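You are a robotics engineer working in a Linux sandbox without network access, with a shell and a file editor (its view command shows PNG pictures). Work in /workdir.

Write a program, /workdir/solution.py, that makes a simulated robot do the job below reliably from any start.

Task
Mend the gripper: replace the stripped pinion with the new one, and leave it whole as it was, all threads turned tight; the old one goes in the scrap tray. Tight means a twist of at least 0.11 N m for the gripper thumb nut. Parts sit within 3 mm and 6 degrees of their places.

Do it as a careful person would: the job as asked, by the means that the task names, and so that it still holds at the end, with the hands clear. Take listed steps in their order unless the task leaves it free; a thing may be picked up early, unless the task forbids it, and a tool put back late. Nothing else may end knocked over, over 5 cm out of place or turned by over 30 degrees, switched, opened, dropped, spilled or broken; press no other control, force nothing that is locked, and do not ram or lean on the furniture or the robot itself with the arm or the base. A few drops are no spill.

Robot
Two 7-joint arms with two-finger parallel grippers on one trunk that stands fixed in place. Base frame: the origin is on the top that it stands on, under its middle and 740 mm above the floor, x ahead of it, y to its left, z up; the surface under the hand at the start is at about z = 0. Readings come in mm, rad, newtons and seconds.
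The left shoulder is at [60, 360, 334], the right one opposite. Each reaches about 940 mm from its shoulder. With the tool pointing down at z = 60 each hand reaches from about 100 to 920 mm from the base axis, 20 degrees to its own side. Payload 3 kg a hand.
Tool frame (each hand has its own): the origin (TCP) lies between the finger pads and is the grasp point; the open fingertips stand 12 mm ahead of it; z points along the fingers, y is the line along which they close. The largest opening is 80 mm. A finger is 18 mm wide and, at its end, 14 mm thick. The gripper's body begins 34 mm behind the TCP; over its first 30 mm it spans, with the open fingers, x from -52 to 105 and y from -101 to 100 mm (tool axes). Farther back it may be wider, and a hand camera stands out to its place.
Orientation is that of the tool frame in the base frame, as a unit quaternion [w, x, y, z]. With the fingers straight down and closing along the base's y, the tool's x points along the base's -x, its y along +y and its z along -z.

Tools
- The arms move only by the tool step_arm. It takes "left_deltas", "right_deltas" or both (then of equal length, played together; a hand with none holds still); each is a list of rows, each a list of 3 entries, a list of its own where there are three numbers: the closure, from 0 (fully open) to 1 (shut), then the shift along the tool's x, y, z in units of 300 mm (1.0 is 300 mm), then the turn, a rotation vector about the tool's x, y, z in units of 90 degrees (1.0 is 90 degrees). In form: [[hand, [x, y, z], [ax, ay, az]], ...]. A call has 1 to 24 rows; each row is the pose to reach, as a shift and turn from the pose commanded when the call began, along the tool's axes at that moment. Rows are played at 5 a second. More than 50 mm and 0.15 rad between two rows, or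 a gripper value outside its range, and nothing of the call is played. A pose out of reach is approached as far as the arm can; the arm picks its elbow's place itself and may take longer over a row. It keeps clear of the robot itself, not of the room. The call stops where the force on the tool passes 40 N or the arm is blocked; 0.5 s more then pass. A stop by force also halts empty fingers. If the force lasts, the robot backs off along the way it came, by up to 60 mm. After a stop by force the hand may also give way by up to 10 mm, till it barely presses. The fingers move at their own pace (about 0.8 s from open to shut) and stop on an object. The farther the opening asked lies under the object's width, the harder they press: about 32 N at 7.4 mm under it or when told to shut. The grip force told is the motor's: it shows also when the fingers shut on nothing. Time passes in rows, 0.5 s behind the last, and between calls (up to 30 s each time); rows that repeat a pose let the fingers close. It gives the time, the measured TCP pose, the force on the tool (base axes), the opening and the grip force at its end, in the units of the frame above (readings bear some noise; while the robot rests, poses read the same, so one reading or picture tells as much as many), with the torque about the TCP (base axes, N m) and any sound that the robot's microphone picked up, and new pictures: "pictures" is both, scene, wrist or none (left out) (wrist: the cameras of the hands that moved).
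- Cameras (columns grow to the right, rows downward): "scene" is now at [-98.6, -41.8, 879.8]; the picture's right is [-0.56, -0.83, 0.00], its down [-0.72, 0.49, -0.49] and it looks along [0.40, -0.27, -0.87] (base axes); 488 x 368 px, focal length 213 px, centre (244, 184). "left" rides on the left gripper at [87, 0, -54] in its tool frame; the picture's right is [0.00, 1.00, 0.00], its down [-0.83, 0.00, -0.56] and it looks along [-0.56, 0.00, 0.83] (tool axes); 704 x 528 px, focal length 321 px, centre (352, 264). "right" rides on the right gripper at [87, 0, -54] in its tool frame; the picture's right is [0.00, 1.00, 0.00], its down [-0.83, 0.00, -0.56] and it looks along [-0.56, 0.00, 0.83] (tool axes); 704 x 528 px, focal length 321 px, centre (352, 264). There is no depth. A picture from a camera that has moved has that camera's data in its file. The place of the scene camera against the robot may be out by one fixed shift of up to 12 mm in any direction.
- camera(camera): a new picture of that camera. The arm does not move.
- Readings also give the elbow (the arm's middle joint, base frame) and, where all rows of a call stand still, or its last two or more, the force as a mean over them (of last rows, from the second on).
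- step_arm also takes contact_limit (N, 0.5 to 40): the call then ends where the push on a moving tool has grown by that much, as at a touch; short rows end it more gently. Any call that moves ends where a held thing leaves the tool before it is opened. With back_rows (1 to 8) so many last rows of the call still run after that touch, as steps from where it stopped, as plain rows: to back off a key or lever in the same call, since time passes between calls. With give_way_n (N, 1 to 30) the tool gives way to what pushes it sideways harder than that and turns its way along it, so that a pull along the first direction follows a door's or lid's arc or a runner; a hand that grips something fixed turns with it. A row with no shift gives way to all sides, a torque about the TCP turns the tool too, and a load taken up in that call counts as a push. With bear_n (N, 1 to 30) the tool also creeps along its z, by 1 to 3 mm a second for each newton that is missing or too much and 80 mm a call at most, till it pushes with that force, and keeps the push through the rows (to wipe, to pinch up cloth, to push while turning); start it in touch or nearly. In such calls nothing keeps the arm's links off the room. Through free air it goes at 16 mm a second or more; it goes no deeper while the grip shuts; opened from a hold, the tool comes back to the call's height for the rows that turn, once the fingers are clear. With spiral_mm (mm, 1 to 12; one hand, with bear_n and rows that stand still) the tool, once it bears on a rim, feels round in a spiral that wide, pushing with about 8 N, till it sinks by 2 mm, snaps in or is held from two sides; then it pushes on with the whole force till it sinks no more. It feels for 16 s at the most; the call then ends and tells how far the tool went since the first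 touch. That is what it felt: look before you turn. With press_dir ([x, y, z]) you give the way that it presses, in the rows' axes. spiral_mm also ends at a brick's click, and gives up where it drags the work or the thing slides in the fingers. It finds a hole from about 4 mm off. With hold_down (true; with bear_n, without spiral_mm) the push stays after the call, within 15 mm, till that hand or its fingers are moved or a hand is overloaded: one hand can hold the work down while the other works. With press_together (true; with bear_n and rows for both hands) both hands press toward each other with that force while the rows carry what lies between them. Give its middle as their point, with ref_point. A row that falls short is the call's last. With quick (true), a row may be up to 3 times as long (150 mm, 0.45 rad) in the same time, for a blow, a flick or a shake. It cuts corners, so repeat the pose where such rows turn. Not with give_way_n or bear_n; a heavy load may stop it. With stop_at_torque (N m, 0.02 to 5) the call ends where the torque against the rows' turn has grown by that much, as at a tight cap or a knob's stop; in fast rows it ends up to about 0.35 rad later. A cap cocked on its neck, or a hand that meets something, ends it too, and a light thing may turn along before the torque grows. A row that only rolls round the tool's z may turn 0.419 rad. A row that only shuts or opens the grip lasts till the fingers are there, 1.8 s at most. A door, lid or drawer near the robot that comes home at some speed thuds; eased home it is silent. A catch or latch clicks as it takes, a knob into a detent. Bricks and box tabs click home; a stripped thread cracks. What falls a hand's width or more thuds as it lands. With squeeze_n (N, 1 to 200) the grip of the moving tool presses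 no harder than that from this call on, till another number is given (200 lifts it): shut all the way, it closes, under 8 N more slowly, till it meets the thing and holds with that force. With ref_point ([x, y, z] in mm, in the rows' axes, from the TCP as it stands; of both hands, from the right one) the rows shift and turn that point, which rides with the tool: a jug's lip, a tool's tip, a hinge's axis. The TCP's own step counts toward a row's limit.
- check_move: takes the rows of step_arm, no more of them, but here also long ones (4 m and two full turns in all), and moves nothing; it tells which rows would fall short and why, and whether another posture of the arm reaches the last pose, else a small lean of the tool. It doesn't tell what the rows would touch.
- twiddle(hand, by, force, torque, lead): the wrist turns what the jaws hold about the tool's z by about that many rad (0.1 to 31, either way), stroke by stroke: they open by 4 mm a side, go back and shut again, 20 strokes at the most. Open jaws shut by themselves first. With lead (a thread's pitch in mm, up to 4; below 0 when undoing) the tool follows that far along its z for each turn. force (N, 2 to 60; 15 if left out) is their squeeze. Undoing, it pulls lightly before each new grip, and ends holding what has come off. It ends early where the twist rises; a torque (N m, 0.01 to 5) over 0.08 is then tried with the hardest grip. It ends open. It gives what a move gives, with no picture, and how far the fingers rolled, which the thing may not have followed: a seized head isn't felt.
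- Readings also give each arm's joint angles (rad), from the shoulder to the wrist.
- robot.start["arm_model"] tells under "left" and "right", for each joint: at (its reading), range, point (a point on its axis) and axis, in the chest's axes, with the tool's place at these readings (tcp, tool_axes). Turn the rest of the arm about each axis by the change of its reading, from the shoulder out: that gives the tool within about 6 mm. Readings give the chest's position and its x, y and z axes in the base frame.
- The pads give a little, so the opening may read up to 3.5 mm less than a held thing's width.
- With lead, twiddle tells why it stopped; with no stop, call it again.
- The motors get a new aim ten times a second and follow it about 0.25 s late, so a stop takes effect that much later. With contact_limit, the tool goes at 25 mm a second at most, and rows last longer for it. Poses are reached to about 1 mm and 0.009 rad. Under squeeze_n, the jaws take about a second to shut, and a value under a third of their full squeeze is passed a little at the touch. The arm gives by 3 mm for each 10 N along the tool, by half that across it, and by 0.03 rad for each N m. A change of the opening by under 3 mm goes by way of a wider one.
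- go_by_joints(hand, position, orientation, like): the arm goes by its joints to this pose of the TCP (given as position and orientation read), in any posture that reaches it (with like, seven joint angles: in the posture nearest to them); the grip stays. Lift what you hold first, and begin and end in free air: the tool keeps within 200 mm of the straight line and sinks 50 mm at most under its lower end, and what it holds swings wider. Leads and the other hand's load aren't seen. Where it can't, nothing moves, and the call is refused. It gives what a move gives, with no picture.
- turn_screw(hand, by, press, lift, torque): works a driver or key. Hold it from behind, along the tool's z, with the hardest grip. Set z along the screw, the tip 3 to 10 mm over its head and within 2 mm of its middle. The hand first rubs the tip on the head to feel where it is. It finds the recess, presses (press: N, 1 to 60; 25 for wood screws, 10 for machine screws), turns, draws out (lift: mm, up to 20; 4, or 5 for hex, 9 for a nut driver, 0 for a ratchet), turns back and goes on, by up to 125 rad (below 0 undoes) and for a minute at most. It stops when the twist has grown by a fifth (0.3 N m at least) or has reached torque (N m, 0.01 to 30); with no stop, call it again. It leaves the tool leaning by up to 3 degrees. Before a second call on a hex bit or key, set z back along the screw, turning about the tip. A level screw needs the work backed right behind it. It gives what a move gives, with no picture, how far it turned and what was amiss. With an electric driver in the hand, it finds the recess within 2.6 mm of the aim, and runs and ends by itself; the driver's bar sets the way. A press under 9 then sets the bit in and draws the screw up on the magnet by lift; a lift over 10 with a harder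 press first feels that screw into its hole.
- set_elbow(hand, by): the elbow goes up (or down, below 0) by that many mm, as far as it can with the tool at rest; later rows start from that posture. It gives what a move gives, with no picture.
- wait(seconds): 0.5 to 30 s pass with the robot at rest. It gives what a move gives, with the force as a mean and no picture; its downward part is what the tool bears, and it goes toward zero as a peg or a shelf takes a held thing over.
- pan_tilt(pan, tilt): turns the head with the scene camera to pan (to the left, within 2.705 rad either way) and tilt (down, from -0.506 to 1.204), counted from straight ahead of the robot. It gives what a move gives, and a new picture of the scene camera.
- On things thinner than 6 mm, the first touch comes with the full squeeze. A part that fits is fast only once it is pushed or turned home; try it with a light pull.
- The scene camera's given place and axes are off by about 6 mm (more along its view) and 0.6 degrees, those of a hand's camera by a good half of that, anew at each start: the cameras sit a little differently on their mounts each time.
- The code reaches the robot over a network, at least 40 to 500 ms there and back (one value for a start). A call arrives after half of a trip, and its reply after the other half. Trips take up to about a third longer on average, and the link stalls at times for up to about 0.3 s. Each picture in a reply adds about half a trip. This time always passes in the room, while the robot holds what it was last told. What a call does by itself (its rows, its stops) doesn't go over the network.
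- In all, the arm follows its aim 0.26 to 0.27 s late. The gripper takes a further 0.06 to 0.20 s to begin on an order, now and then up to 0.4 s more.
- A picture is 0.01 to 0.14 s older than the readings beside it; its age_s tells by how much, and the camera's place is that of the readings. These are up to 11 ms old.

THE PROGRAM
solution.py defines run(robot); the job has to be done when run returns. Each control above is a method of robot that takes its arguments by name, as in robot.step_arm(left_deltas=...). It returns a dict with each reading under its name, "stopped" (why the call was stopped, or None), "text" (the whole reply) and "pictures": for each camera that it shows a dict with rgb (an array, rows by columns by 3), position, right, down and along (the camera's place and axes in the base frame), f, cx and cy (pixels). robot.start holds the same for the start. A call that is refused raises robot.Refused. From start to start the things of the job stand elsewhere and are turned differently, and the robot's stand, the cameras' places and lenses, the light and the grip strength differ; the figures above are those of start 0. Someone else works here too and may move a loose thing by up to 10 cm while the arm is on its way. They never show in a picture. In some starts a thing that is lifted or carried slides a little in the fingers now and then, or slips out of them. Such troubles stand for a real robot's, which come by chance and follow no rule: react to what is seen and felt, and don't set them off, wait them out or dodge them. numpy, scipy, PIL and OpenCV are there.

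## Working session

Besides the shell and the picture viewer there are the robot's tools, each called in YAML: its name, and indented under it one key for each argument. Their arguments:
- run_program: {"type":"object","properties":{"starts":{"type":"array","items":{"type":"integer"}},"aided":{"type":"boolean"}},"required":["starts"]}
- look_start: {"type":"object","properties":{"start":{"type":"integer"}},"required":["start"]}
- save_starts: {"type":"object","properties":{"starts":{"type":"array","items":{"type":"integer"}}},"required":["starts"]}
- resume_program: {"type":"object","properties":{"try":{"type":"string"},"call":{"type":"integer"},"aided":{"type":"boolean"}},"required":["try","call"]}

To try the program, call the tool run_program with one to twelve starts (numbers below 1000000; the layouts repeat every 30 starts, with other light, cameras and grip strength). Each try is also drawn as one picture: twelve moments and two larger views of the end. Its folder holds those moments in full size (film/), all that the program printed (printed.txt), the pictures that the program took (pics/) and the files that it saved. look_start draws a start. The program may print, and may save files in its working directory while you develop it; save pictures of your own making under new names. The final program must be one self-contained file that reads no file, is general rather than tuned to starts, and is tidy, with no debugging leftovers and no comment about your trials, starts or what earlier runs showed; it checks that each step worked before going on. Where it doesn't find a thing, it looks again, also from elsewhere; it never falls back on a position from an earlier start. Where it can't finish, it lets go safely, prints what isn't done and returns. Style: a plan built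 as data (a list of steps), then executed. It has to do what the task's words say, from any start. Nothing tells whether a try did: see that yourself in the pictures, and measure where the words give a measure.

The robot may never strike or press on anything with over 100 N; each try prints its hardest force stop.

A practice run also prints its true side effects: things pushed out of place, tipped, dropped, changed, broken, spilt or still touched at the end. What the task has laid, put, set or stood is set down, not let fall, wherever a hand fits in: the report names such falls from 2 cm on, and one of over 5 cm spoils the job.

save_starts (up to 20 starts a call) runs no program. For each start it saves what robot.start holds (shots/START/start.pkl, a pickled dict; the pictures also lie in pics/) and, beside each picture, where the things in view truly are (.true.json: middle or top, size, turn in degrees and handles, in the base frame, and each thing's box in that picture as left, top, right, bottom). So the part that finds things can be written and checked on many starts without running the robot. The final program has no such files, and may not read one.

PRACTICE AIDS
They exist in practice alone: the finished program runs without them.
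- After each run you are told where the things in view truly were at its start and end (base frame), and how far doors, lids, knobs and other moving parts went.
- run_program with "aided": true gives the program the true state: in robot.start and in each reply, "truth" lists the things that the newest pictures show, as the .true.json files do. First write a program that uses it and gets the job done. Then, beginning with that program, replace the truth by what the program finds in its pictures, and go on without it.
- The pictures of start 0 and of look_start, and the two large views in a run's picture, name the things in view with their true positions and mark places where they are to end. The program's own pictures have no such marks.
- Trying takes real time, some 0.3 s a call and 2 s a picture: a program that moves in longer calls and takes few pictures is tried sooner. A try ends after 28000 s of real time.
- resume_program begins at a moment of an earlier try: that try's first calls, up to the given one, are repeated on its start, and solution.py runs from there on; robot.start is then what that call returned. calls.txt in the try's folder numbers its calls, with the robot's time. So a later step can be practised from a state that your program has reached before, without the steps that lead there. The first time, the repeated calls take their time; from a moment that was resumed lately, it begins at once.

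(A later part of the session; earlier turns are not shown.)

```bash
cd /workdir/dev; ls; cat b.sh; wc -l src/*.py; cat src/a_geometry.py
```

```text
b.sh
base.py
cal0.py
cal007.pkl
data.py
dbg.py
dims.py
dr.sh
drop.py
e30.py
e31.py
e32.py
e33.py
e34.py
e35.py
e36.py
e37.py
e38.py
e39.py
e40.py
e41.py
e42.py
e43.py
e44.py
e45.py
e46.py
e47.py
e48.py
e49.py
ed.py
exp1.py
exp2.py
feat.py
hand.py
mech1.py
mech2.py
mech3.py
mont.py
o.sh
r.py
run.sh
shapes.py
sm.py
src
src_014
src_017
src_029
src_030
src_032
src_033
src_037
src_038
src_040
src_041
src_045
src_046
t.py
t1.py
t10.py
t11.py
t12.py
t14.py
t2.py
t2x.py
t3.py
t30.py
t4.py
t40.py
t41.py
t42.py
t43.py
t44.py
t45.py
t46.py
t47.py
t48.py
t5.py
t50.py
t51.py
t52.py
t53.py
t54.py
t55.py
t56.py
t57.py
t58.py
t59.py
t6.py
t60.py
t61.py
t62.py
t63.py
t64.py
t65.py
t66.py
t7.py
t8.py
t9.py
tools.py
v.py
vis.py
vis0.py
w.py
x1.py
x2.py
x3.py
x4.py
x5.py
#!/bin/bash
# b.sh: clean build; b.sh dbg.py [more]: with tracing
cd /workdir/dev; cat src/*.py "$@" > ../solution.py; cd ..; python3 -c "import solution" && wc -l solution.py
  152 src/a_geometry.py
  286 src/b_vision.py
  267 src/c_hand.py
 1049 src/d_job.py
 1754 total
"""Mend the gripper on the bench: put the new pinion in place of the stripped one.

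The hand cameras find the things by colour and measure them by fitting their outlines.
Lengths are in mm and angles in rad; a pose is a 4 x 4 matrix in the base frame.
"""
from dataclasses import dataclass
from functools import cache
from itertools import chain, islice, product, takewhile

import cv2
import numpy as np
from numpy.linalg import inv, norm
from scipy import ndimage
from scipy.optimize import least_squares
from scipy.spatial.transform import Rotation

PI = np.pi


class Fault(Exception):
    """A step has not worked out; it may be tried again."""


class Halt(Fault):
    """The arm has stopped short of its aim."""


# ---------------------------------------------------------------- Poses

def frame(position=(0, 0, 0), turn=(0, 0, 0)):
    pose = np.eye(4)
    pose[:3, :3] = Rotation.from_rotvec(turn).as_matrix()
    pose[:3, 3] = position
    return pose


def flat(x, y, z, yaw=0.0):
    return frame((x, y, z), (0, 0, yaw))


def pointing(position, yaw, pitch=0.0):
    """A tool that points down; at yaw 0 its camera is on the robot's side."""
    return flat(*position, yaw) @ frame(turn=(0, PI + pitch, 0))


def raised(pose, by):
    return frame((0, 0, by)) @ pose


def drawn_back(tool, by):
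    return tool @ frame((0, 0, -by))


def carry(pose, points):
    return np.asarray(points, float) @ pose[:3, :3].T + pose[:3, 3]


def heading(pose):
    return np.arctan2(-pose[0, 1], pose[1, 1])


def tilt(pose):
    return np.arccos(np.clip(pose[2, 2], -1, 1))


def rotvec(pose):
    return Rotation.from_matrix(pose[:3, :3]).as_rotvec()


def apart(a, b):
    return norm(a[:2, 3] - b[:2, 3])


def alike(a, b, shift, turn):
    return norm(a[:3, 3] - b[:3, 3]) < shift and norm(rotvec(inv(a) @ b)) < turn


def wrap(angle, period=2 * PI):
    return (angle + period / 2) % period - period / 2


# ---------------------------------------------------------------- Shapes

def circle(radius, x=0.0):
    angles = np.arange(24) * PI / 12
    return np.c_[x + radius * np.cos(angles), radius * np.sin(angles)]


def oblong(half_x, half_y, corner=0.0, x=0.0, y=0.0):
    arc = np.linspace(0, PI / 2, 5) if corner else np.zeros(1)
    return np.vstack([np.c_[x + sx * (half_x - corner) + corner * np.cos(arc + k * PI / 2),
                            y + sy * (half_y - corner) + corner * np.sin(arc + k * PI / 2)]
                      for k, (sx, sy) in enumerate(((1, 1), (-1, 1), (-1, -1), (1, -1)))])


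def ring(outline, z):
    return np.c_[outline, np.full(len(outline), z)]


def prism(outline, low, high, upper=None):
    return np.stack([ring(outline, low), ring(outline if upper is None else upper, high)])


def sides(corners):
    return list(zip(corners, np.roll(corners, 1, 0)))


def along_edges(edges, spacing):
    """Points along the edges, and the edges' direction at each."""
    points, tangents = [], []
    for a, b in edges:
        n = int(np.ceil(norm(b - a) / spacing))
        points += [a + (b - a) * (i + 0.5) / n for i in range(n)]
        tangents += [(b - a) / norm(b - a)] * n
    return np.array(points), np.array(tangents)


class Shape:
    """A thing's looks: convex solids of one colour, with bores through them and sharp rims on them.

    It looks the same again after a turn by `period` (0: round). `fair` is the share of its
    outline that a picture has to bear out.
    """

    def __init__(self, colour, solids, period, fair, spacing, bores=(), rims=()):
        self.colour, self.solids, self.bores, self.period, self.fair = colour, solids, bores, period, fair
        self.edges = along_edges([edge for low, high in [*solids, *bores]
                                  for edge in [*zip(low, high), *sides(low), *sides(high)]], spacing)
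        self.rims = along_edges([edge for rim in rims for edge in sides(rim)], spacing) if rims else None
        self.points = self.edges[0]
        self.height = self.points[:, 2].max()
        self.middle = np.array([0, 0, self.height / 2])
        self.radius = norm(self.points[:, :2], axis=1).max()
        self.yaws = np.arange(0, period, PI / 12) if period else [0.0]


TOOTH = np.array([[12.2, -2.05], [14.5, -1.85], [17.3, -0.65], [17.3, 0.65], [14.5, 1.85], [12.2, 2.05]])
GEAR = [prism(circle(12.8), 1, 9.5), prism(circle(7.9), 9.5, 23), prism(circle(7.9), 23, 24.1, circle(6.8)),
        *(carry(flat(0, 0, 0, k * PI / 6), prism(TOOTH, 1, 9.5)) for k in range(12))]
NEW_PINION = Shape('orange', GEAR, PI / 6, 0.55, 1.2)
OLD_PINION = Shape('grey', GEAR, PI / 6, 0.4, 1.2)
OLD_PINION_AMONG_RACKS = Shape('dim', GEAR, PI / 6, 0.15, 1.2)
NUT = Shape('yellow', [prism(circle(7), 0, 5.5), prism(circle(11.85), 5.5, 15.2),
                       prism(circle(11.85), 15.2, 15.9, circle(11.1))], 0, 0.42, 1.5)
BRIDGE = Shape('dark', [prism(oblong(50, 14, 6), 0.3, 7.7)], PI, 0.3, 2,
               bores=[prism(circle(radius, x), 0.3, 7.7) for radius, x in ((3.5, -40), (8.3, 0), (3.5, 40))])
HOUSING = Shape('blue', [prism(oblong(69.6, 30.5), 0.2, 47), prism(oblong(11.6, 49.5), 0.2, 47)], PI, 0.33, 3,
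                rims=[ring(oblong(69.8, 30.6), 47), ring(oblong(66, 25.4), 47)])
JAW = Shape('white', [prism(oblong(4, 9, x=42), 93.5, 94)], 2 * PI, 0.42, 1)
PAD = Shape('black', [prism(oblong(1, 6, x=36.5), 76, 91)], 2 * PI, 0.5, 3)
TRAY = Shape('red', [prism(oblong(60, 45, 10), 0, 24)], PI, 0.25, 3)
```

```bash
cd /workdir/dev; cat src/c_hand.py
```

```text
# ---------------------------------------------------------------- Moving

class Hand:
    """One arm. `aim` is the pose last commanded, `pose` the one last measured.

    `load` is the part in its fingers, `hold` that part's pose in the tool frame and `held` its width there.
    """
    OPEN = 80

    def __init__(self, robot, side):
        self.robot, self.side = robot, side
        self.outward = 1 if side == 'left' else -1
        self.shoulder = np.array([60.0, 360.0 * self.outward])
        self.mount, self.calibrated = np.eye(4), False
        self.rest = pointing(self.point(380, 1.2 * self.outward, 390), 1.2 * self.outward)
        self.load = self.hold = self.held = None
        self.read(robot.start)
        self.aim, self.opening = self.pose, self.OPEN

    def read(self, reply):
        w, x, y, z = reply[self.side + '_orientation']
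        self.pose = frame(reply[self.side + '_position'], Rotation.from_quat([x, y, z, w]).as_rotvec())
        self.width, self.push = reply[self.side + '_grip_width'], reply[self.side + '_wrist_force'][2]
        self.joints, self.reply = reply[self.side + '_joint angles'], reply

    def polar(self, point):
        """A point's distance and bearing from the shoulder, and its height."""
        x, y = point[:2] - self.shoulder
        return np.array([np.hypot(x, y), np.arctan2(y, x), point[2]])

    def point(self, distance, bearing, z):
        return np.r_[self.shoulder + distance * np.array([np.cos(bearing), np.sin(bearing)]), z]

    def easy_yaw(self, point):
        """The yaw at which the last joint is in the middle of its range."""
        return self.polar(point)[1] - self.outward * PI / 4

    def yaw(self, pose):
        easy = self.easy_yaw(pose[:3, 3])
        return easy + wrap(heading(pose) - easy)

    def eased(self, pose):
        """Poses near this one at which the arm moves freely; none if it does so here."""
        place = self.polar(pose[:3, 3])
        frees = [np.clip(place, (340, -widest, 0), (640, widest, 500)) for widest in (1.0, 0.5)]
        return [] if np.allclose(place, frees[0]) else [frame(self.point(*free) - pose[:3, 3]) @ pose for free in frees]

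    def line(self, start, goal, pace=40):
        """Poses from start to goal, `pace` mm apart, that swing round the shoulder."""
        a, b = self.polar(start[:3, 3]), self.polar(goal[:3, 3])
        spin = self.yaw(goal) - self.yaw(start)
        lean = rotvec(inv(flat(0, 0, 0, spin) @ start) @ goal)
        count = int(max(norm((b - a) * (1, max(a[0], b[0]), 1)) / pace, (abs(spin) + norm(lean)) / 0.14)) + 1
        poses = []
        for t in np.arange(1, count + 1) / count:
            pose = flat(0, 0, 0, t * spin) @ start @ frame(turn=t * lean)
            pose[:3, 3] = self.point(*(a + t * (b - a)))
            poses.append(pose)
        return poses

    def rows(self, poses, opening):
        steps = [inv(self.aim) @ pose for pose in poses]
        return {self.side + '_deltas': [[1 - opening / self.OPEN, (step[:3, 3] / 300).tolist(),
                                         (rotvec(step) / (PI / 2)).tolist()] for step in steps]}

    def reaches(self, poses):
        some = poses[::-int(np.ceil(len(poses) / 24))][::-1]
        try:
            return 'every row is in reach' in self.robot.check_move(**self.rows(some, self.opening))['text']
        except self.robot.Refused:
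            return False

    def follow(self, poses, opening=None, **options):
        """Go through the poses. Tells whether a touch or twist named in `options` ended the move."""
        if opening is not None and not self.load:
            self.opening = opening
        for first in range(0, len(poses), 24):
            some = poses[first:first + 24]
            self.read(self.robot.step_arm(**self.rows(some, self.opening), **options))
            stop, short = self.reply['stopped'] or '', 'out of reach' in self.reply['text']
            self.aim = self.pose if stop or short or 'bear_n' in options else some[-1]
            if self.load and ('left the tool' in stop or self.width < self.held - 4.5):
                part, self.load = self.load, None
                part.pose, part.known = flat(*self.pose[:2, 3], 0, heading(self.pose @ self.hold)), False
                raise Fault(f'the {part.name} slipped out of the fingers')
            if 'asked' in stop:
                return True
            if stop or short:
                raise Halt(stop or 'a pose was out of reach')
        return False

    def go(self, goal=None, opening=None, pace=40, **options):
        return self.follow(self.line(self.aim, self.aim if goal is None else goal, pace), opening, **options)

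    def swivel(self):
        """Much rolling of the wrist lets the elbow creep sideways, which narrows the arm's reach."""
        return max(abs(self.joints[2]), abs(self.joints[4]) - 0.4)

    def raise_elbow(self):
        if self.swivel() > 0.9:
            self.read(self.robot.set_elbow(hand=self.side, by=120))

    def unwind(self):
        """Go through free air to the place of rest, into a posture with the elbow on top."""
        x, y, z, w = Rotation.from_matrix(self.rest[:3, :3]).as_quat().tolist()
        self.read(self.robot.go_by_joints(hand=self.side, position=self.rest[:3, 3].tolist(), orientation=[w, x, y, z],
                                          like=[-self.outward * heading(self.rest), -0.5, 0, 2.4, 0, 1.2, 0]))
        self.aim = self.pose if self.reply['stopped'] else self.rest

    def settle(self, goal):
        """Take out what the arm stands off the goal."""
        for _ in range(5):
            error, twist = goal[:3, 3] - self.pose[:3, 3], rotvec(inv(self.pose) @ goal)
            if norm(error[:2]) < 0.3 and abs(error[2]) < 1 and norm(twist) < 0.008:
                return
            self.go(frame(0.7 * error) @ self.aim @ frame(turn=0.5 * twist))

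    def rub(self, goal, width, twist):
        """Bear lightly on the load and rub it round about the goal, so that it sinks in where it fits."""
        centre = raised(goal, self.aim[2, 3] - goal[2, 3])
        pivot = frame((centre @ self.hold)[:3, 3])
        poses = []
        for phase in np.arange(1, 25) * PI / 24:
            swell = np.sqrt(abs(np.sin(phase)))
            offset = flat(*swell * np.array([width * np.cos(7 * phase), width * np.sin(7 * phase), 0, twist * np.sin(4 * phase)]))
            poses.append(pivot @ offset @ inv(pivot) @ centre)
        self.follow(poses, bear_n=4)

    def close_on(self, part, width=None):
        width, opening = width or part.width, self.opening
        self.follow([self.aim] * 2, max(width - 8.5, 0))
        if abs(self.width - width) > max(3, 0.18 * width):
            self.go(opening=opening)
            raise Fault(f'the fingers did not close on the {part.name}')
        self.held = self.width

    def lift_force(self):
        """The mean upward force on the tool at rest."""
        self.follow([self.aim] * 8)
        return self.reply[self.side + '_mean force'][2]

    def look(self):
        self.follow([self.aim], pictures='wrist')
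        y = self.width / 2
        finger = [prism(oblong(10.5, 8, y=y + 7.5), -9, 13.5),
                  prism(oblong(12, 14, y=y + 20), -40, -6, oblong(11, 8, y=y + 9))]
        fingers = [carry(self.pose, solid * (1, side, 1)) for solid in finger for side in (1, -1)]
        return View(self.reply['pictures'][self.side], self.mount, fingers)

    def lowest(self, tool):
        """How high the load's lowest point is with the tool at this pose."""
        return carry(tool @ self.hold, self.load.shape.points)[:, 2].min()

    def standing(self, spot, yaw, pitch):
        """The tool's pose at which its load, or else a fingertip, comes down on the spot."""
        tool = pointing((0, 0, 0), yaw, pitch)
        lowest = min(self.lowest(tool), *carry(tool, [(-10, 0, 14), (10, 0, 14)])[:, 2])
        x, y, _ = carry(tool @ self.hold, self.load.shape.middle)
        return frame(spot[:3, 3] - (x, y, lowest)) @ tool

    def clearance(self, pose, opening, tops):
        """How far the hand at this pose stays from the bench and from obstacles, given by their tops."""
        half = opening / 2
        boxes = [(-10, 10, half + 14, 12), (-12, 12, half + 24, -6), (-35, 35, 101, -34), (-52, 105, 50, -34)]
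        if self.load:
            x, y, z = carry(self.hold, self.load.shape.points).T
            boxes.append((x.min() - 1, x.max() + 1, abs(y).max() + 1, z.max()))
        x, y, z = carry(inv(pose), tops[norm(tops[:, :2] - pose[:2, 3], axis=1) < 220]).T
        gaps = [np.max([near - x, x - far, abs(y) - wide, z - front], 0).min(initial=99) for near, far, wide, front in boxes]
        lowest = min(carry(pose, ring(oblong((far - near) / 2, wide, x=(far + near) / 2), front))[:, 2].min()
                     for near, far, wide, front in boxes[:4])
        return min(gaps) if lowest > 1 else -1


class Strokes:
    """A hand that stands at a thumb nut and turns it, stroke by stroke, between two yaws.

    It presses down all the while, for nothing else keeps the housing from turning along.
    `depth` is how far below its grip it has to aim for that; the arm's give differs with its posture.
    """

    def __init__(self, hand, nut, top, low, high):
        self.hand, self.nut, self.low, self.high = hand, nut, low, high
        self.top, self.turned, self.halts = top, 0.0, 0
        self.press, self.depth = 17.0, 3.0
        self.place = hand.aim[:3, 3] - (0, 0, top)

    def at(self, yaw, dz=0.0):
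        return pointing(self.place + (0, 0, self.top + dz), yaw)

    def roll(self, yaw, step, dz=0.0, rise=0.0, **options):
        hand, start = self.hand, self.hand.yaw(self.hand.aim)
        count = int(abs(yaw - start) / step) + 1
        return hand.follow([self.at(start + (yaw - start) * t, dz + rise * t) for t in np.arange(1, count + 1) / count], **options)

    def bear_down(self, yaw):
        hand = self.hand
        hand.follow([self.at(yaw, -self.depth * share) for share in (0, 0.4, 0.8, 1)], self.nut.width - 8.5)
        if abs(hand.width - self.nut.width) > 3:
            raise Fault(f'the fingers did not close on the {self.nut.name}')
        while hand.push < self.press - 3 and self.depth < 7:
            self.depth += 1
            hand.go(self.at(yaw, -self.depth))
        if hand.push > self.press + 4:
            self.depth -= 1
            hand.go(self.at(yaw, -self.depth))

    def give_in(self, target):
        """After a halt on the way to the target yaw: press less, or keep short of that place."""
        yaw = self.hand.yaw(self.hand.pose)
        self.halts += 1
        if self.hand.reply['stopped']:
            self.press, self.depth = max(self.press - 2, 13), max(self.depth - 2, 2)
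        elif target > yaw:
            self.high = yaw - 0.15
        else:
            self.low = yaw + 0.15
        if self.halts > 5 or self.high - self.low < 0.45:
            raise Fault(f'the hand is hindered in turning the {self.nut.name}')

    def stroke(self, turn, step, **options):
        """One stroke, which undoes the nut if `turn` is above 0. Tells whether the twist ended it."""
        hand, tight = self.hand, False
        start = target = (self.low + self.high - turn) / 2
        hand.raise_elbow()
        try:
            self.roll(start, 0.4)
            self.bear_down(start)
            target = start + turn
            tight = self.roll(target, step, -self.depth, self.top_after(turn) - self.top, **options)
        except Halt:
            self.give_in(target)
        turned = 0 if target == start else hand.yaw(hand.aim) - start
        self.top, self.turned = self.top_after(turned), self.turned + turned
        hand.go(self.at(hand.yaw(hand.aim)))
        hand.go(opening=self.nut.opening)
        return tight

    def top_after(self, turn):
        return np.clip(self.top + LEAD * turn / (2 * PI), TIGHT_TOP, LOOSE_TOP)

    def wind(self, turns, step, **options):
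        end = self.turned + turns * 2 * PI
        while abs(left := end - self.turned) > 0.1:
            if self.stroke(left / np.ceil(abs(left) / (self.high - self.low)), step, **options):
                return True
        return False

    def draw_up(self):
        """Run the nut down: briskly at first, and slowly where it may come snug. Tells whether it did."""
        brisk = max((self.top - TIGHT_TOP) / LEAD - 1.3, 0)
        self.wind(-brisk, 0.4, stop_at_torque=TIGHT[1])
        return self.wind(-3, 0.12, stop_at_torque=SNUG)

    def is_free(self):
        """Lift the nut a little: while the thread still holds, the housing hangs on it."""
        hand, middle = self.hand, self.at((self.low + self.high) / 2)
        hand.go(middle)
        empty = hand.lift_force()
        hand.close_on(self.nut)
        hand.go(raised(middle, 4), pace=2)
        free = hand.lift_force() > empty - 0.9
        if not free:
            hand.go(middle, pace=2)
            hand.go(opening=self.nut.opening)
        return free
```

```bash
cd /workdir/dev; sed -n 1,520p src/d_job.py
```

```text
# ---------------------------------------------------------------- The job

LEAD = 1.0                              # the studs' pitch
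TIGHT_TOP, LOOSE_TOP = 71.0, 77.0       # the top of a nut that is screwed home, and of one that lies on its thread
JAW_TOP, SPREAD = 94.0, 12.0            # the jaws' height, and how far each can be slid outward
PITCH_RADIUS = 15.0                     # the pinion's
HOVER = 135.0                           # the empty hand looks at the housing from this height
OVER_STUDS, OVER_BENCH = 83.0, 36.0     # a load is carried no higher than it needs to be
SNUG, TIGHT = 0.09, (0.18, 0.15, 0.13)  # N m; the later ones serve where the fingers slip before the first


@dataclass(eq=False)
class Thing:
    name: str
    shape: Shape
    pose: np.ndarray = None
    known: bool = False         # its pose has been measured from close by

    def turns(self):
        """The turns about its own axis that leave it as it is."""
        return [flat(0, 0, 0, yaw) for yaw in np.arange(0, 6.28, self.shape.period or PI / 12)]

    def move_to(self, pose):
        """Of the poses that look like this one, take the one nearest to its last."""
        equals = [pose @ turn for turn in self.turns()]
        self.pose = min(equals, key=lambda other: norm(rotvec(inv(self.pose) @ other)))


@dataclass
class Section:
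    """Where a part can be held if it lies awkwardly."""
    width: float
    middles: list
    slant: float = PI           # how far the fingers may slant from its axis
    rolls: tuple = (0,)         # how the line along which they close may be turned about its length
    asides: tuple = (0,)        # how far off their middle they may take it


@dataclass(eq=False)
class Part(Thing):
    grips: list = None          # where the tool takes it, in its own frame
    width: float = 0            # between the fingers that hold it
    opening: float = 0          # of the fingers that come for it
    seat: np.ndarray = None     # its pose in the housing, as it is put in
    lead_in: float = 0          # how far above its seat it can first meet the housing
    twist: float = 0            # how far it is turned to and fro when it catches on its way in
    play: tuple = None          # how far it may shift and turn in the fingers
    sections: list = None       # where else it can be held
    fitted: bool = True         # it sits in the housing
    handle: np.ndarray = None   # the tool's pose in its frame when it was lifted out

    def handles(self, pose, pitches=(0,)):
        """The tool's poses that hold it, at this pose, by its usual grip."""
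        return [pose @ turn @ pointing(grip, 0, pitch) for turn, grip, pitch in product(self.turns(), self.grips, pitches)]

    def as_before(self, pose):
        """The tool's pose that holds it, at this pose, the way it was lifted out."""
        return None if self.handle is None else pose @ self.handle


def thumb_nut(name, y):
    return Part(name, NUT, grips=[(0, 0, 16)], width=23, opening=31, seat=flat(0, y, 61), lead_in=6,
                play=(0.5, 0, 3, 0, 0, 0), sections=[Section(23, [(0, 0, 10.5)], asides=(0, 5, -5))])


def pinion(name, shape, fitted):
    hub, gear = Section(15, [(0, 0, 17)], slant=0.55), Section(30, [(0, 0, 5.2)], asides=(0, 5, -5))
    return Part(name, shape, grips=[(0, 0, 26.5)], width=15, opening=27, seat=flat(0, 0, 36), lead_in=20, twist=0.17,
                play=(0.5, 0, 3, 0, 0, 0), sections=[hub, gear], fitted=fitted)


def bearing_bridge():
    middles = [(x, 0, 4) for x in range(-40, 41, 4)]
    by_edges = Section(27, middles, slant=0.8, rolls=(0, 0.25, -0.25))
    by_faces = Section(8, middles[::2], slant=0.8, rolls=(1.57, 1.3, 1.84, -1.57, -1.3, -1.84))
    return Part('bearing bridge', BRIDGE, grips=[(27, 0, 13.3), (-27, 0, 13.3)], width=27, opening=35, lead_in=20,
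                seat=flat(0, 0, 47, PI / 2), twist=0.025, play=(3, 0, 3, 0, 0.1, 0), sections=[by_edges, by_faces])


def area(half_x, half_y, z, x=0.0, y=0.0):
    """Points that cover a level oblong."""
    xs, ys = np.meshgrid(*(np.linspace(-half, half, int(half / 4) + 2) for half in (half_x, half_y)))
    return ring(np.c_[xs.ravel() + x, ys.ravel() + y], z)


TRAY_FLOOR = 4.0
HOUSING_TOPS = np.vstack([area(70, 31, 47), area(12, 50, 47), *(ring(circle(3)[::4] + (0, y), 67) for y in (40, -40))])
JAW_TOPS = np.vstack([area(5, 9, JAW_TOP, 40.5), area(7.5, 17, 53, 44.5, -8.5)])
TRAY_TOPS = np.vstack([along_edges(sides(ring(oblong(60, 45), 24)), 6)[0], area(55, 40, TRAY_FLOOR)])


class Job:
    """What is known of the things, and the steps of the plan. A step that raises Fault may be run again."""

    def __init__(self, robot):
        self.hands = [Hand(robot, 'left'), Hand(robot, 'right')]
        self.hand = self.worker = self.handiest = None
        self.housing, self.tray = Thing('gripper housing', HOUSING), Thing('scrap tray', TRAY)
        self.nuts = [thumb_nut('first thumb nut', 40), thumb_nut('second thumb nut', -40)]
        self.bridge = bearing_bridge()
        self.old, self.new = pinion('stripped pinion', OLD_PINION, True), pinion('new pinion', NEW_PINION, False)
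        self.parts = [*self.nuts, self.bridge, self.old, self.new]
        self.jaws = [Part('jaw', JAW, width=18, opening=32, seat=flat(0, 0, 0, yaw)) for yaw in (0, PI)]
        self.ear = Part("housing's ear", HOUSING, grips=[(44.5, 0, 51.5), (-44.5, 0, 51.5)], width=23, opening=33,
                        seat=flat(0, 0, 0, PI / 2))
        self.places = np.zeros(2)       # how far out the jaws stand
        self.bench = self.home = self.left_at = self.jaw_homes = None
        self.bad_spots, self.bad_grips = [], []

    # ---- Getting about

    def loose(self):
        return [part for part in self.parts if not part.fitted and part is not self.hand.load]

    def obstacles(self, without=()):
        """The tops of what stands on the bench. Fitted parts count as a piece of the housing."""
        fitted = [carry(part.seat, part.shape.points[::5]) for part in self.parts if part.fitted]
        jaws = [carry(jaw.seat, JAW_TOPS + (place, 0, 0)) for jaw, place in zip(self.jaws, self.places)]
        tops = [(self.housing, np.vstack([HOUSING_TOPS, *jaws, *fitted])), (self.tray, TRAY_TOPS),
                *((part, part.shape.points[::5]) for part in self.loose())]
        return np.vstack([self.bench.tops] + [carry(thing.pose, top) for thing, top in tops if thing not in without])

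    def outlets(self, pose):
        """The ways to set out from a pose: where to go first, and the lowest pose from which to travel on.

        A load leaves the housing along the lane between the jaws, by the nearer end. A cramped arm moves out into the open.
        """
        hand, housing = self.hand, self.housing.pose
        outlets = [(other, other) for other in (pose, *hand.eased(pose))]
        if hand.load:
            x, y, _ = carry(inv(housing) @ pose @ hand.hold, hand.load.shape.middle)
            for side in (-1, 1):
                if abs(x) < 30 and -20 < side * y < 70:
                    gate = frame((side * (62 + max(hand.load.shape.radius, 30)) - y) * housing[:3, 1]) @ pose
                    outlets.append((gate, raised(gate, OVER_BENCH - hand.lowest(gate))))
        return outlets

    def way(self, goal, opening, then=()):
        """A clear path to the goal, low and short, from which the arm can go on to `then`; None if there is none."""
        hand, tops = self.hand, self.obstacles()
        pace, opening = (28, hand.held) if hand.load else (40, max(opening, hand.opening))

        def leg(a, b):
            return [] if np.allclose(a, b) else hand.line(a, b, pace) + [b]

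        def clear(poses, margin):
            return all(hand.clearance(pose, opening, tops) >= margin for pose in poses)

        def peril(path):
            """A load should be neither long on its way nor high up."""
            return sum(max(hand.lowest(pose), 20) ** 2 if hand.load else 1 for pose in path)

        paths = []
        for (first, out), (last, back) in product(self.outlets(hand.aim), self.outlets(goal)):
            if clear(leg(hand.aim, first) + leg(last, goal), 5.5 if hand.load else 10):
                for height in (0, 60, 70, 80, 95, 122, HOVER, 155, 180, 240, 320, 400):
                    start, end = (raised(pose, max(0, height - pose[2, 3])) for pose in (out, back))
                    if clear([start, *hand.line(start, end, pace / 2)], 10):
                        stops = [hand.aim, first, start, end, last, goal]
                        paths.append(sum(map(leg, stops, stops[1:]), [])[:-1] or [goal])
                        break
        return next((path for path in sorted(paths, key=peril)[:5] if hand.reaches([*path, *then])), None)

    def travel(self, goal, opening=None):
        """Go to the goal. Before a load is carried in between the jaws, look whether the housing has been moved."""
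        hand, housing = self.hand, self.housing.pose
        path = self.way(goal, opening or hand.opening)
        if path is None:
            raise Fault('the arm finds no way')
        outside = list(takewhile(lambda pose: apart(pose, housing) > 85, path))
        if hand.load and 0 < len(outside) < len(path) and apart(goal, housing) < 85:
            hand.follow(outside)
            if self.track(self.housing, hand.look()) and not alike(housing, self.housing.pose, 4, 0.08):
                return self.travel(self.housing.pose @ inv(housing) @ goal)
            path = path[len(outside):]
        hand.follow(path, opening)
        hand.raise_elbow()

    def hover(self, goal):
        """The pose from which the tool goes straight down to the goal."""
        hand = self.hand
        if not hand.load:
            return drawn_back(goal, HOVER - goal[2, 3] if goal[2, 3] > 55 else 50)
        level = OVER_STUDS if hand.lowest(goal) > 25 and apart(goal @ hand.hold, self.housing.pose) < 90 else OVER_BENCH
        return raised(goal, max(level - hand.lowest(goal), 0))

    def choose(self, goals, opening, without=(), like=None, margin=4, cost=lambda goal: 0):
        """The easiest of the tool poses that is clear of obstacles and within reach; None if there is none."""
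        hand, tops = self.hand, self.obstacles(without)
        pull, like = (0.02, hand.aim) if like is None else (0.6, like)
        options, failed = [], []
        for goal in goals:
            lean = tilt(goal @ pointing((0, 0, 0), 0))
            twist = abs(hand.yaw(goal) - hand.easy_yaw(goal[:3, 3]))
            stretch = hand.polar(drawn_back(goal, 170)[:3, 3])[0]
            if lean < 0.8 and twist < 2.65 and 230 < stretch < 795 and (room := hand.clearance(goal, opening, tops)) >= margin:
                change = 8 * abs(hand.yaw(goal) - hand.yaw(like)) + pull * apart(goal, like)
                strain = 10 * max(twist - 1.8, 0) + 80 * lean + 0.6 * max(290 - stretch, stretch - 760, 0)
                options.append((change + strain + cost(goal) - min(room, 22), goal))
        for _, goal in sorted(options, key=lambda option: option[0]):
            if len(failed) < 24 and not any(alike(goal, other, 30, 0.2) for other in failed):
                if self.way(self.hover(goal), opening, then=[raised(goal, -13 if hand.load else -8)]):
                    return goal
                failed.append(goal)
        return None

    def retreat(self):
        """Bring the hand up and out to the side, as far from the wall as it will go, and let the arm unwind there."""
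        hand = self.hand
        overhead = [raised(hand.aim, max(height - hand.aim[2, 3], 0)) for height in (350, 280, 220)]
        for goal in hand.line(overhead[0], hand.rest)[::-4] + overhead:
            if path := self.way(goal, hand.opening):
                hand.follow(path)
                break
        else:
            if hand.aim[2, 3] < 65 or hand.clearance(hand.aim, hand.opening, self.obstacles()) < 20:
                if hand.aim[2, 3] > HOVER - 5:
                    hand.go(frame((-60, 0, 10)) @ hand.aim, pace=15, contact_limit=8)   # away from wall and leaflet
                raise Fault('the arm finds no way up')
        hand.unwind()

    def use(self, hand):
        """Make this the hand that works, with the other one swung out of its way."""
        if hand is not self.hand:
            if self.hand is not None:
                if self.hand.load:
                    self.put_down(hand)
                self.retreat()
            idle = self.hands[hand is self.hands[0]]
            idle.go(pointing(idle.point(700, idle.outward * 2.1, 430), idle.outward * 2.1))
            self.hand = hand
            hand.go(hand.rest)
        if hand.swivel() > 1.3 and not hand.load:
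            self.retreat()
        if not hand.calibrated:
            self.calibrate()

    # ---- Finding things

    def look_at(self, point, above, turn=0.0):
        """A view from about `above` mm over the point, with the hand turned from its bearing; None if out of reach."""
        hand, tops = self.hand, self.obstacles()
        opening = hand.opening if hand.load else Hand.OPEN
        distance, bearing, z = hand.polar(point)
        for back, widest in ((0, PI), (70, 1.1), (150, 0.9)):
            x, y, _ = hand.point(np.clip(distance - back, 300, 760), np.clip(bearing, -widest, widest), 0)
            height = z + above + norm(point[:2] - (x, y))
            goals = (pointing((x, y, min(height + higher, 400)), bearing + turn + slant)
                     for higher, slant in product((0, 50, 110, 190, 280), (0, 0.35, -0.35)))
            for goal in islice((goal for goal in goals if hand.clearance(goal, opening, tops) >= 12), 3):
                if path := self.way(goal, opening):
                    hand.follow(path, opening)
                    return hand.look()
        return None

    def views_of(self, point, stands):
        """What views of the point can be had from the stands, given by height and turn."""
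        return list(filter(None, (self.look_at(point, *stand) for stand in stands)))

    def track(self, thing, view):
        """Measure a thing that is thought to stand near its known pose. Tells whether the view bears it out."""
        if view is None:
            return False
        shape, pose = thing.shape, thing.pose
        matches = [fit([view], shape, pose, ON_LEVEL if shape.period else (10, 10, 0, 0, 0, 0), NEAR)]
        for _, rough in view.sightings(shape)[:2]:
            if apart(rough, pose) < (130 if thing in (self.housing, self.tray) else 25):
                turn = wrap(heading(rough) - heading(pose), shape.period) if shape.period else 0
                start = flat(*rough[:2, 3], pose[2, 3], turn) @ frame(-pose[:3, 3]) @ pose
                matches.append(fit([view], shape, start, ON_LEVEL if shape.period else (10, 10, 0, 0, 0, 0),
                                   WIDE if shape.radius > 40 else NEAR))
        match = best(matches)
        if match.good:
            thing.move_to(match.pose)
        return match.good

    def search(self, thing):
        """Rough poses of what could be the thing, seen from more and more places round where it last was."""
        last, tried = thing.pose, []
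        for x, y, above, turn in ((0, 0, 170, 0), (0, 0, 300, 1), (0, 0, 300, -1), (-120, 0, 380, 0),
                                  (0, 260, 380, 0), (0, -260, 380, 0), (130, 0, 380, 0)):
            view = self.look_at(np.r_[last[:2, 3] + (x, y), 0], above, turn)
            seen = [s for s in view.sightings(thing.shape) if apart(s[1], last) < 450 and self.bench.holds(s[1])] if view else []
            for _, rough in sorted(seen, key=lambda s: apart(s[1], last) / 600 - s[0])[:2]:
                if all(apart(rough, other) > 40 for other in tried):
                    tried.append(rough)
                    yield rough

    def find(self, thing):
        """Look for a thing till it is found and measured."""
        last, thing.known = thing.pose, False
        if isinstance(thing, Part):
            if any(self.examine(thing, rough[:3, 3]) for rough in chain([last], self.search(thing))):
                return
            if thing is self.old and self.examine(thing, self.housing.pose[:3, 3], OLD_PINION_AMONG_RACKS):
                return
        else:
            for rough in self.search(thing):
                thing.pose = flat(*rough[:3, 3], heading(last) + wrap(heading(rough) - heading(last), PI))
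                if self.track(thing, self.look_at(rough[:3, 3], 170)):
                    return
                thing.pose = last
        raise Fault(f'the {thing.name} is not to be found')

    def locate(self, part):
        """Find a loose part unless its pose is known, with the other hand's camera if need be."""
        if not (part.known or part.fitted or part is self.hand.load):
            try:
                self.find(part)
            except Fault:
                self.use(self.other_hand())
                self.find(part)

    def examine(self, part, point, looks=None):
        """Look from several sides for a loose part near the point, and measure how it lies. Tells whether it is there."""
        shape, views, point = looks or part.shape, [], point * (1, 1, 0)
        taken = [carry(self.housing.pose @ other.seat if other.fitted else other.pose, shape.middle)
                 for other in self.parts if other.shape is shape and other is not part]
        if part is self.bridge:
            taken += list(carry(self.housing.pose, area(55, 15, 10)))
        for turns in ((0, 1.1, -1.1), (-2.3 * self.hand.outward,)):
            views += self.views_of(point, [(100, turn) for turn in turns])
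            if len(views) > 1 and (match := recognise(views, shape, point, taken)):
                break
        else:
            return False
        pose = match.pose
        if apart(pose, frame(point)) > 50:
            return self.examine(part, pose[:3, 3])
        if apart(pose, self.housing.pose) < 130:
            any(self.track(self.housing, view) for view in views)
        if tilt(pose) < 0.1 and abs(pose[2, 3]) < 2.5:
            pose = fit(views, shape, flat(*pose[:2, 3], 0, heading(pose)), ON_LEVEL).pose
        offset = inv(self.housing.pose @ part.seat) @ pose
        part.fitted = (norm(offset[:2, 3]) < 2.5 and offset[2, 3] < 2.5 and tilt(offset) < 0.1
                       and (part is not self.bridge or abs(wrap(heading(offset), PI)) < 0.06))
        part.move_to(pose)
        part.known = True
        return True

    def approach(self, thing, goals, opening=None, **options):
        """Hover over the best of the tool poses that `goals` gives for the thing, and look once more.

        Gives that pose, set right by what was seen, and the view; None if no pose is within reach.
        """
        confirmed = False
        for _ in range(4):
            before = thing.pose
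            goal = self.choose(goals(), opening or self.hand.held, **options)
            if goal is None and self.hand.swivel() > 0.7 and not self.hand.load:
                self.retreat()
                goal = self.choose(goals(), opening, **options)
            if goal is None:
                return None, None
            self.travel(self.hover(goal), opening)
            view = self.hand.look()
            if not (self.track(thing, view) or confirmed):
                self.find(thing)
                confirmed = apart(before, thing.pose) < 3
            elif alike(before, thing.pose, 10, 0.3):
                return thing.pose @ inv(before) @ goal, view
        raise Fault(f'the {thing.name} does not stay in its place')

    def approach_housing(self, goals, opening=None, **options):
        goal, view = self.approach(self.housing, goals, opening, without=[self.housing], **options)
        if goal is None:
            self.worker = self.hand if self.hand.load else self.other_hand()
            raise Fault('the hand cannot reach into the housing')
        return goal, view

    # ---- Handling parts

    def descend(self, goal, last=32):
        """Bring the open fingers down round a part, feeling their way for the last stretch."""
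        hand = self.hand
        near = drawn_back(goal, last)
        hand.go(near, pace=25)
        hand.settle(near)
        if not hand.go(hand.aim @ inv(near) @ goal, pace=5, contact_limit=5):
            hand.settle(goal)
        elif not alike(hand.pose, goal, 1.5, 0.03):
            raise Fault('the fingers met something on their way down')

    def grasp(self, part, pose, goal, width=None):
        self.descend(goal, 42 if part.fitted else 32)
        self.hand.close_on(part, width)
        self.lift(part, pose)

    def lift(self, part, pose):
        """Raise the part that the fingers have closed on; off the housing, with a feel for whether it catches."""
        hand = self.hand
        hand.load, hand.hold = part, inv(hand.pose) @ pose
        # The fingers have squared the part up and centred it.
        _, side, axis = hand.hold[:3, :3].T
        across = max(side, axis, key=lambda way: abs(way[1])) if part is self.bridge else np.eye(3)[1] - axis[1] * axis
        hand.hold = frame(turn=np.cross(across, (0, np.sign(across[1]), 0))) @ hand.hold
        hand.hold[1, 3] -= carry(hand.hold, part.shape.middle)[1]
        start, housing = hand.aim, self.housing.pose
        if apart(start, housing) < 100:
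            x, _, z = carry(inv(housing) @ pose, part.shape.middle)
            from_under_jaw = frame(-4 * np.sign(x) * (10 < abs(x) < 42 and z > 35) * housing[:3, 0])
            steps = [raised(from_under_jaw @ start, height) for height in (8, part.lead_in + 4)]
            if hand.follow(hand.line(start, steps[0], 4) + hand.line(*steps, 4), contact_limit=2.5):
                hand.go(start, pace=3, contact_limit=5)
                self.let_go()
                raise Fault(f'the {part.name} does not come out')
        if part.fitted:
            part.fitted, part.handle = False, inv(hand.hold)
        self.rise()

    def rise(self):
        self.hand.go(self.hover(self.hand.aim), pace=15)

    def let_go(self):
        hand = self.hand
        part, hand.load = hand.load, None
        part.pose = hand.pose @ hand.hold
        hand.follow([hand.aim] * 2, max(part.opening, hand.held + 8))
        self.rise()

    def check_hold(self, view):
        """See how the load sits in the fingers; it may have slid."""
        hand = self.hand
        match = fit([view], hand.load.shape, hand.pose @ hand.hold, hand.load.play, axes=hand.pose)
        if match.quality > 0.7 * hand.load.shape.fair:
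            hand.hold = inv(hand.pose) @ match.pose

    def between_jaws(self, part, goals):
        """Leave out the tool poses whose fingers would meet the jaws."""
        return [goal for goal in goals if part not in (self.old, self.new)
                or abs(wrap(heading(goal) - heading(self.housing.pose), PI)) < 0.7]

    def take_out(self, part):
        """Lift a part off its seat, holding it on the side toward which it will leave."""
        def goals():
            return self.between_jaws(part, part.handles(self.housing.pose @ part.seat))

        spot = next(self.spots(part, self.hand), self.housing.pose)
        goal, _ = self.approach_housing(goals, part.opening, cost=lambda goal: 0.6 * apart(goal, spot))
        self.grasp(part, self.housing.pose @ part.seat, goal)

    def untried(self, goals):
        return [goal for goal in goals if not any(alike(goal, bad, 8, 0.3) for bad in self.bad_grips)]

    def pick_up(self, part):
        """Pick up a loose part, by its usual grip if it stands free and upright. Tells whether the hand reaches it."""
        def usual():
            return self.untried(part.handles(part.pose, (0, 0.25, -0.25))) if tilt(part.pose) < 0.1 else []

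        def awkward():
            tools = [part.pose @ turn @ frame(turn=(roll, 0, 0)) @ pointing((0, 0, 0), 0, pitch) @ flat(0, 0, 0, skew)
                     for turn, roll, skew in product(part.turns(), section.rolls, skews)
                     for pitch in np.arange(-21, 21) * 0.15 if abs(pitch) <= section.slant]
            offsets = [(aside, 0, -depth) for aside in section.asides for depth in ((10,) if aside else (9, 11.5, 13.5))]
            return self.untried(frame(part.pose[:3, :3] @ middle) @ tool @ frame(offset) for tool in tools
                                if tool[2, 2] < -0.69 for middle in section.middles for offset in offsets)

        def insecurity(goal):
            depth = norm(carry(part.pose, section.middles) - goal[:3, 3], axis=1).min()
            slant = tilt(inv(part.pose) @ goal @ pointing((0, 0, 0), 0))
            return 5 * depth + 190 * abs(slant - abs(section.rolls[0]))

        if part is self.hand.load:
            return True
        self.locate(part)
        width = part.width
        goal, _ = self.approach(part, usual, part.opening + 4, without=[part], like=part.as_before(part.pose))
        for skews, section in product(((0,), (0.4, -0.4)), part.sections):
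            if goal is None:
                width = section.width
                opening = 1.15 * width + 7 + 22 * max(skews)
                goal, _ = self.approach(part, awkward, opening, without=[part], margin=1.5, cost=insecurity)
        if goal is not None:
            self.bad_grips.append(goal)
            part.known = False
            self.grasp(part, part.pose, goal, width)
            self.bad_grips.clear()
        return goal is not None

    def held_square(self):
        """Tells whether the load is held by its usual grip."""
        hand = self.hand
        return any(alike(inv(hand.hold), handle, 3, 0.05) for handle in hand.load.handles(np.eye(4)))

    def lower(self, goal):
        """Lower the load till it touches, and let go of it if that is at about the level expected."""
        hand = self.hand
        touched = (hand.go(raised(goal, 10), pace=5, contact_limit=4)
                   or hand.go(raised(goal, -12), pace=2.5, contact_limit=2.5))
        if not touched or hand.pose[2, 3] > goal[2, 3] + (8 if self.held_square() else 16):
            hand.go(self.hover(goal), pace=15)
            raise Fault(f'the {hand.load.name} did not come to rest')
        self.let_go()

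    def spots(self, part, receiver):
        """Bare places for a part, the handiest first."""
        cells, room = self.bench.cells[::3, ::3].reshape(-1, 3), self.bench.room[::3, ::3].ravel()
        need = max(part.shape.radius + 12, 42)

        def distance(point):
            return norm(cells[:, :2] - point[:2], axis=1)

        free = (room >= need) & (cells[:, 0] > 140)
        for pose, radius in [(self.housing.pose, 100), (self.home, 80), (self.tray.pose, 80),
                             *((pose, 10) for pose in self.bad_spots),
                             *((other.pose, other.shape.radius + 15) for other in self.loose())]:
            free &= distance(pose[:, 3]) >= radius + need
        cost = distance(self.housing.pose[:, 3]) + 0.5 * distance(self.hand.aim[:, 3]) + 2 * np.maximum(80 - room, 0)
        for hand in self.hands:
            cost += 10 * np.maximum(340 - distance(hand.shoulder), 0)
            cost += (10 if hand in (self.hand, receiver) else 1) * np.maximum(distance(hand.shoulder) - 720, 0)
        for _ in range(12):
            if free.any():
                spot = cells[np.where(free, cost, np.inf).argmin()]
                free &= distance(spot) > 35
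                yield flat(*spot)

    def put_down(self, receiver=None):
        """Stand the load on a bare place of the bench, as nearly upright as the hand can lean."""
```

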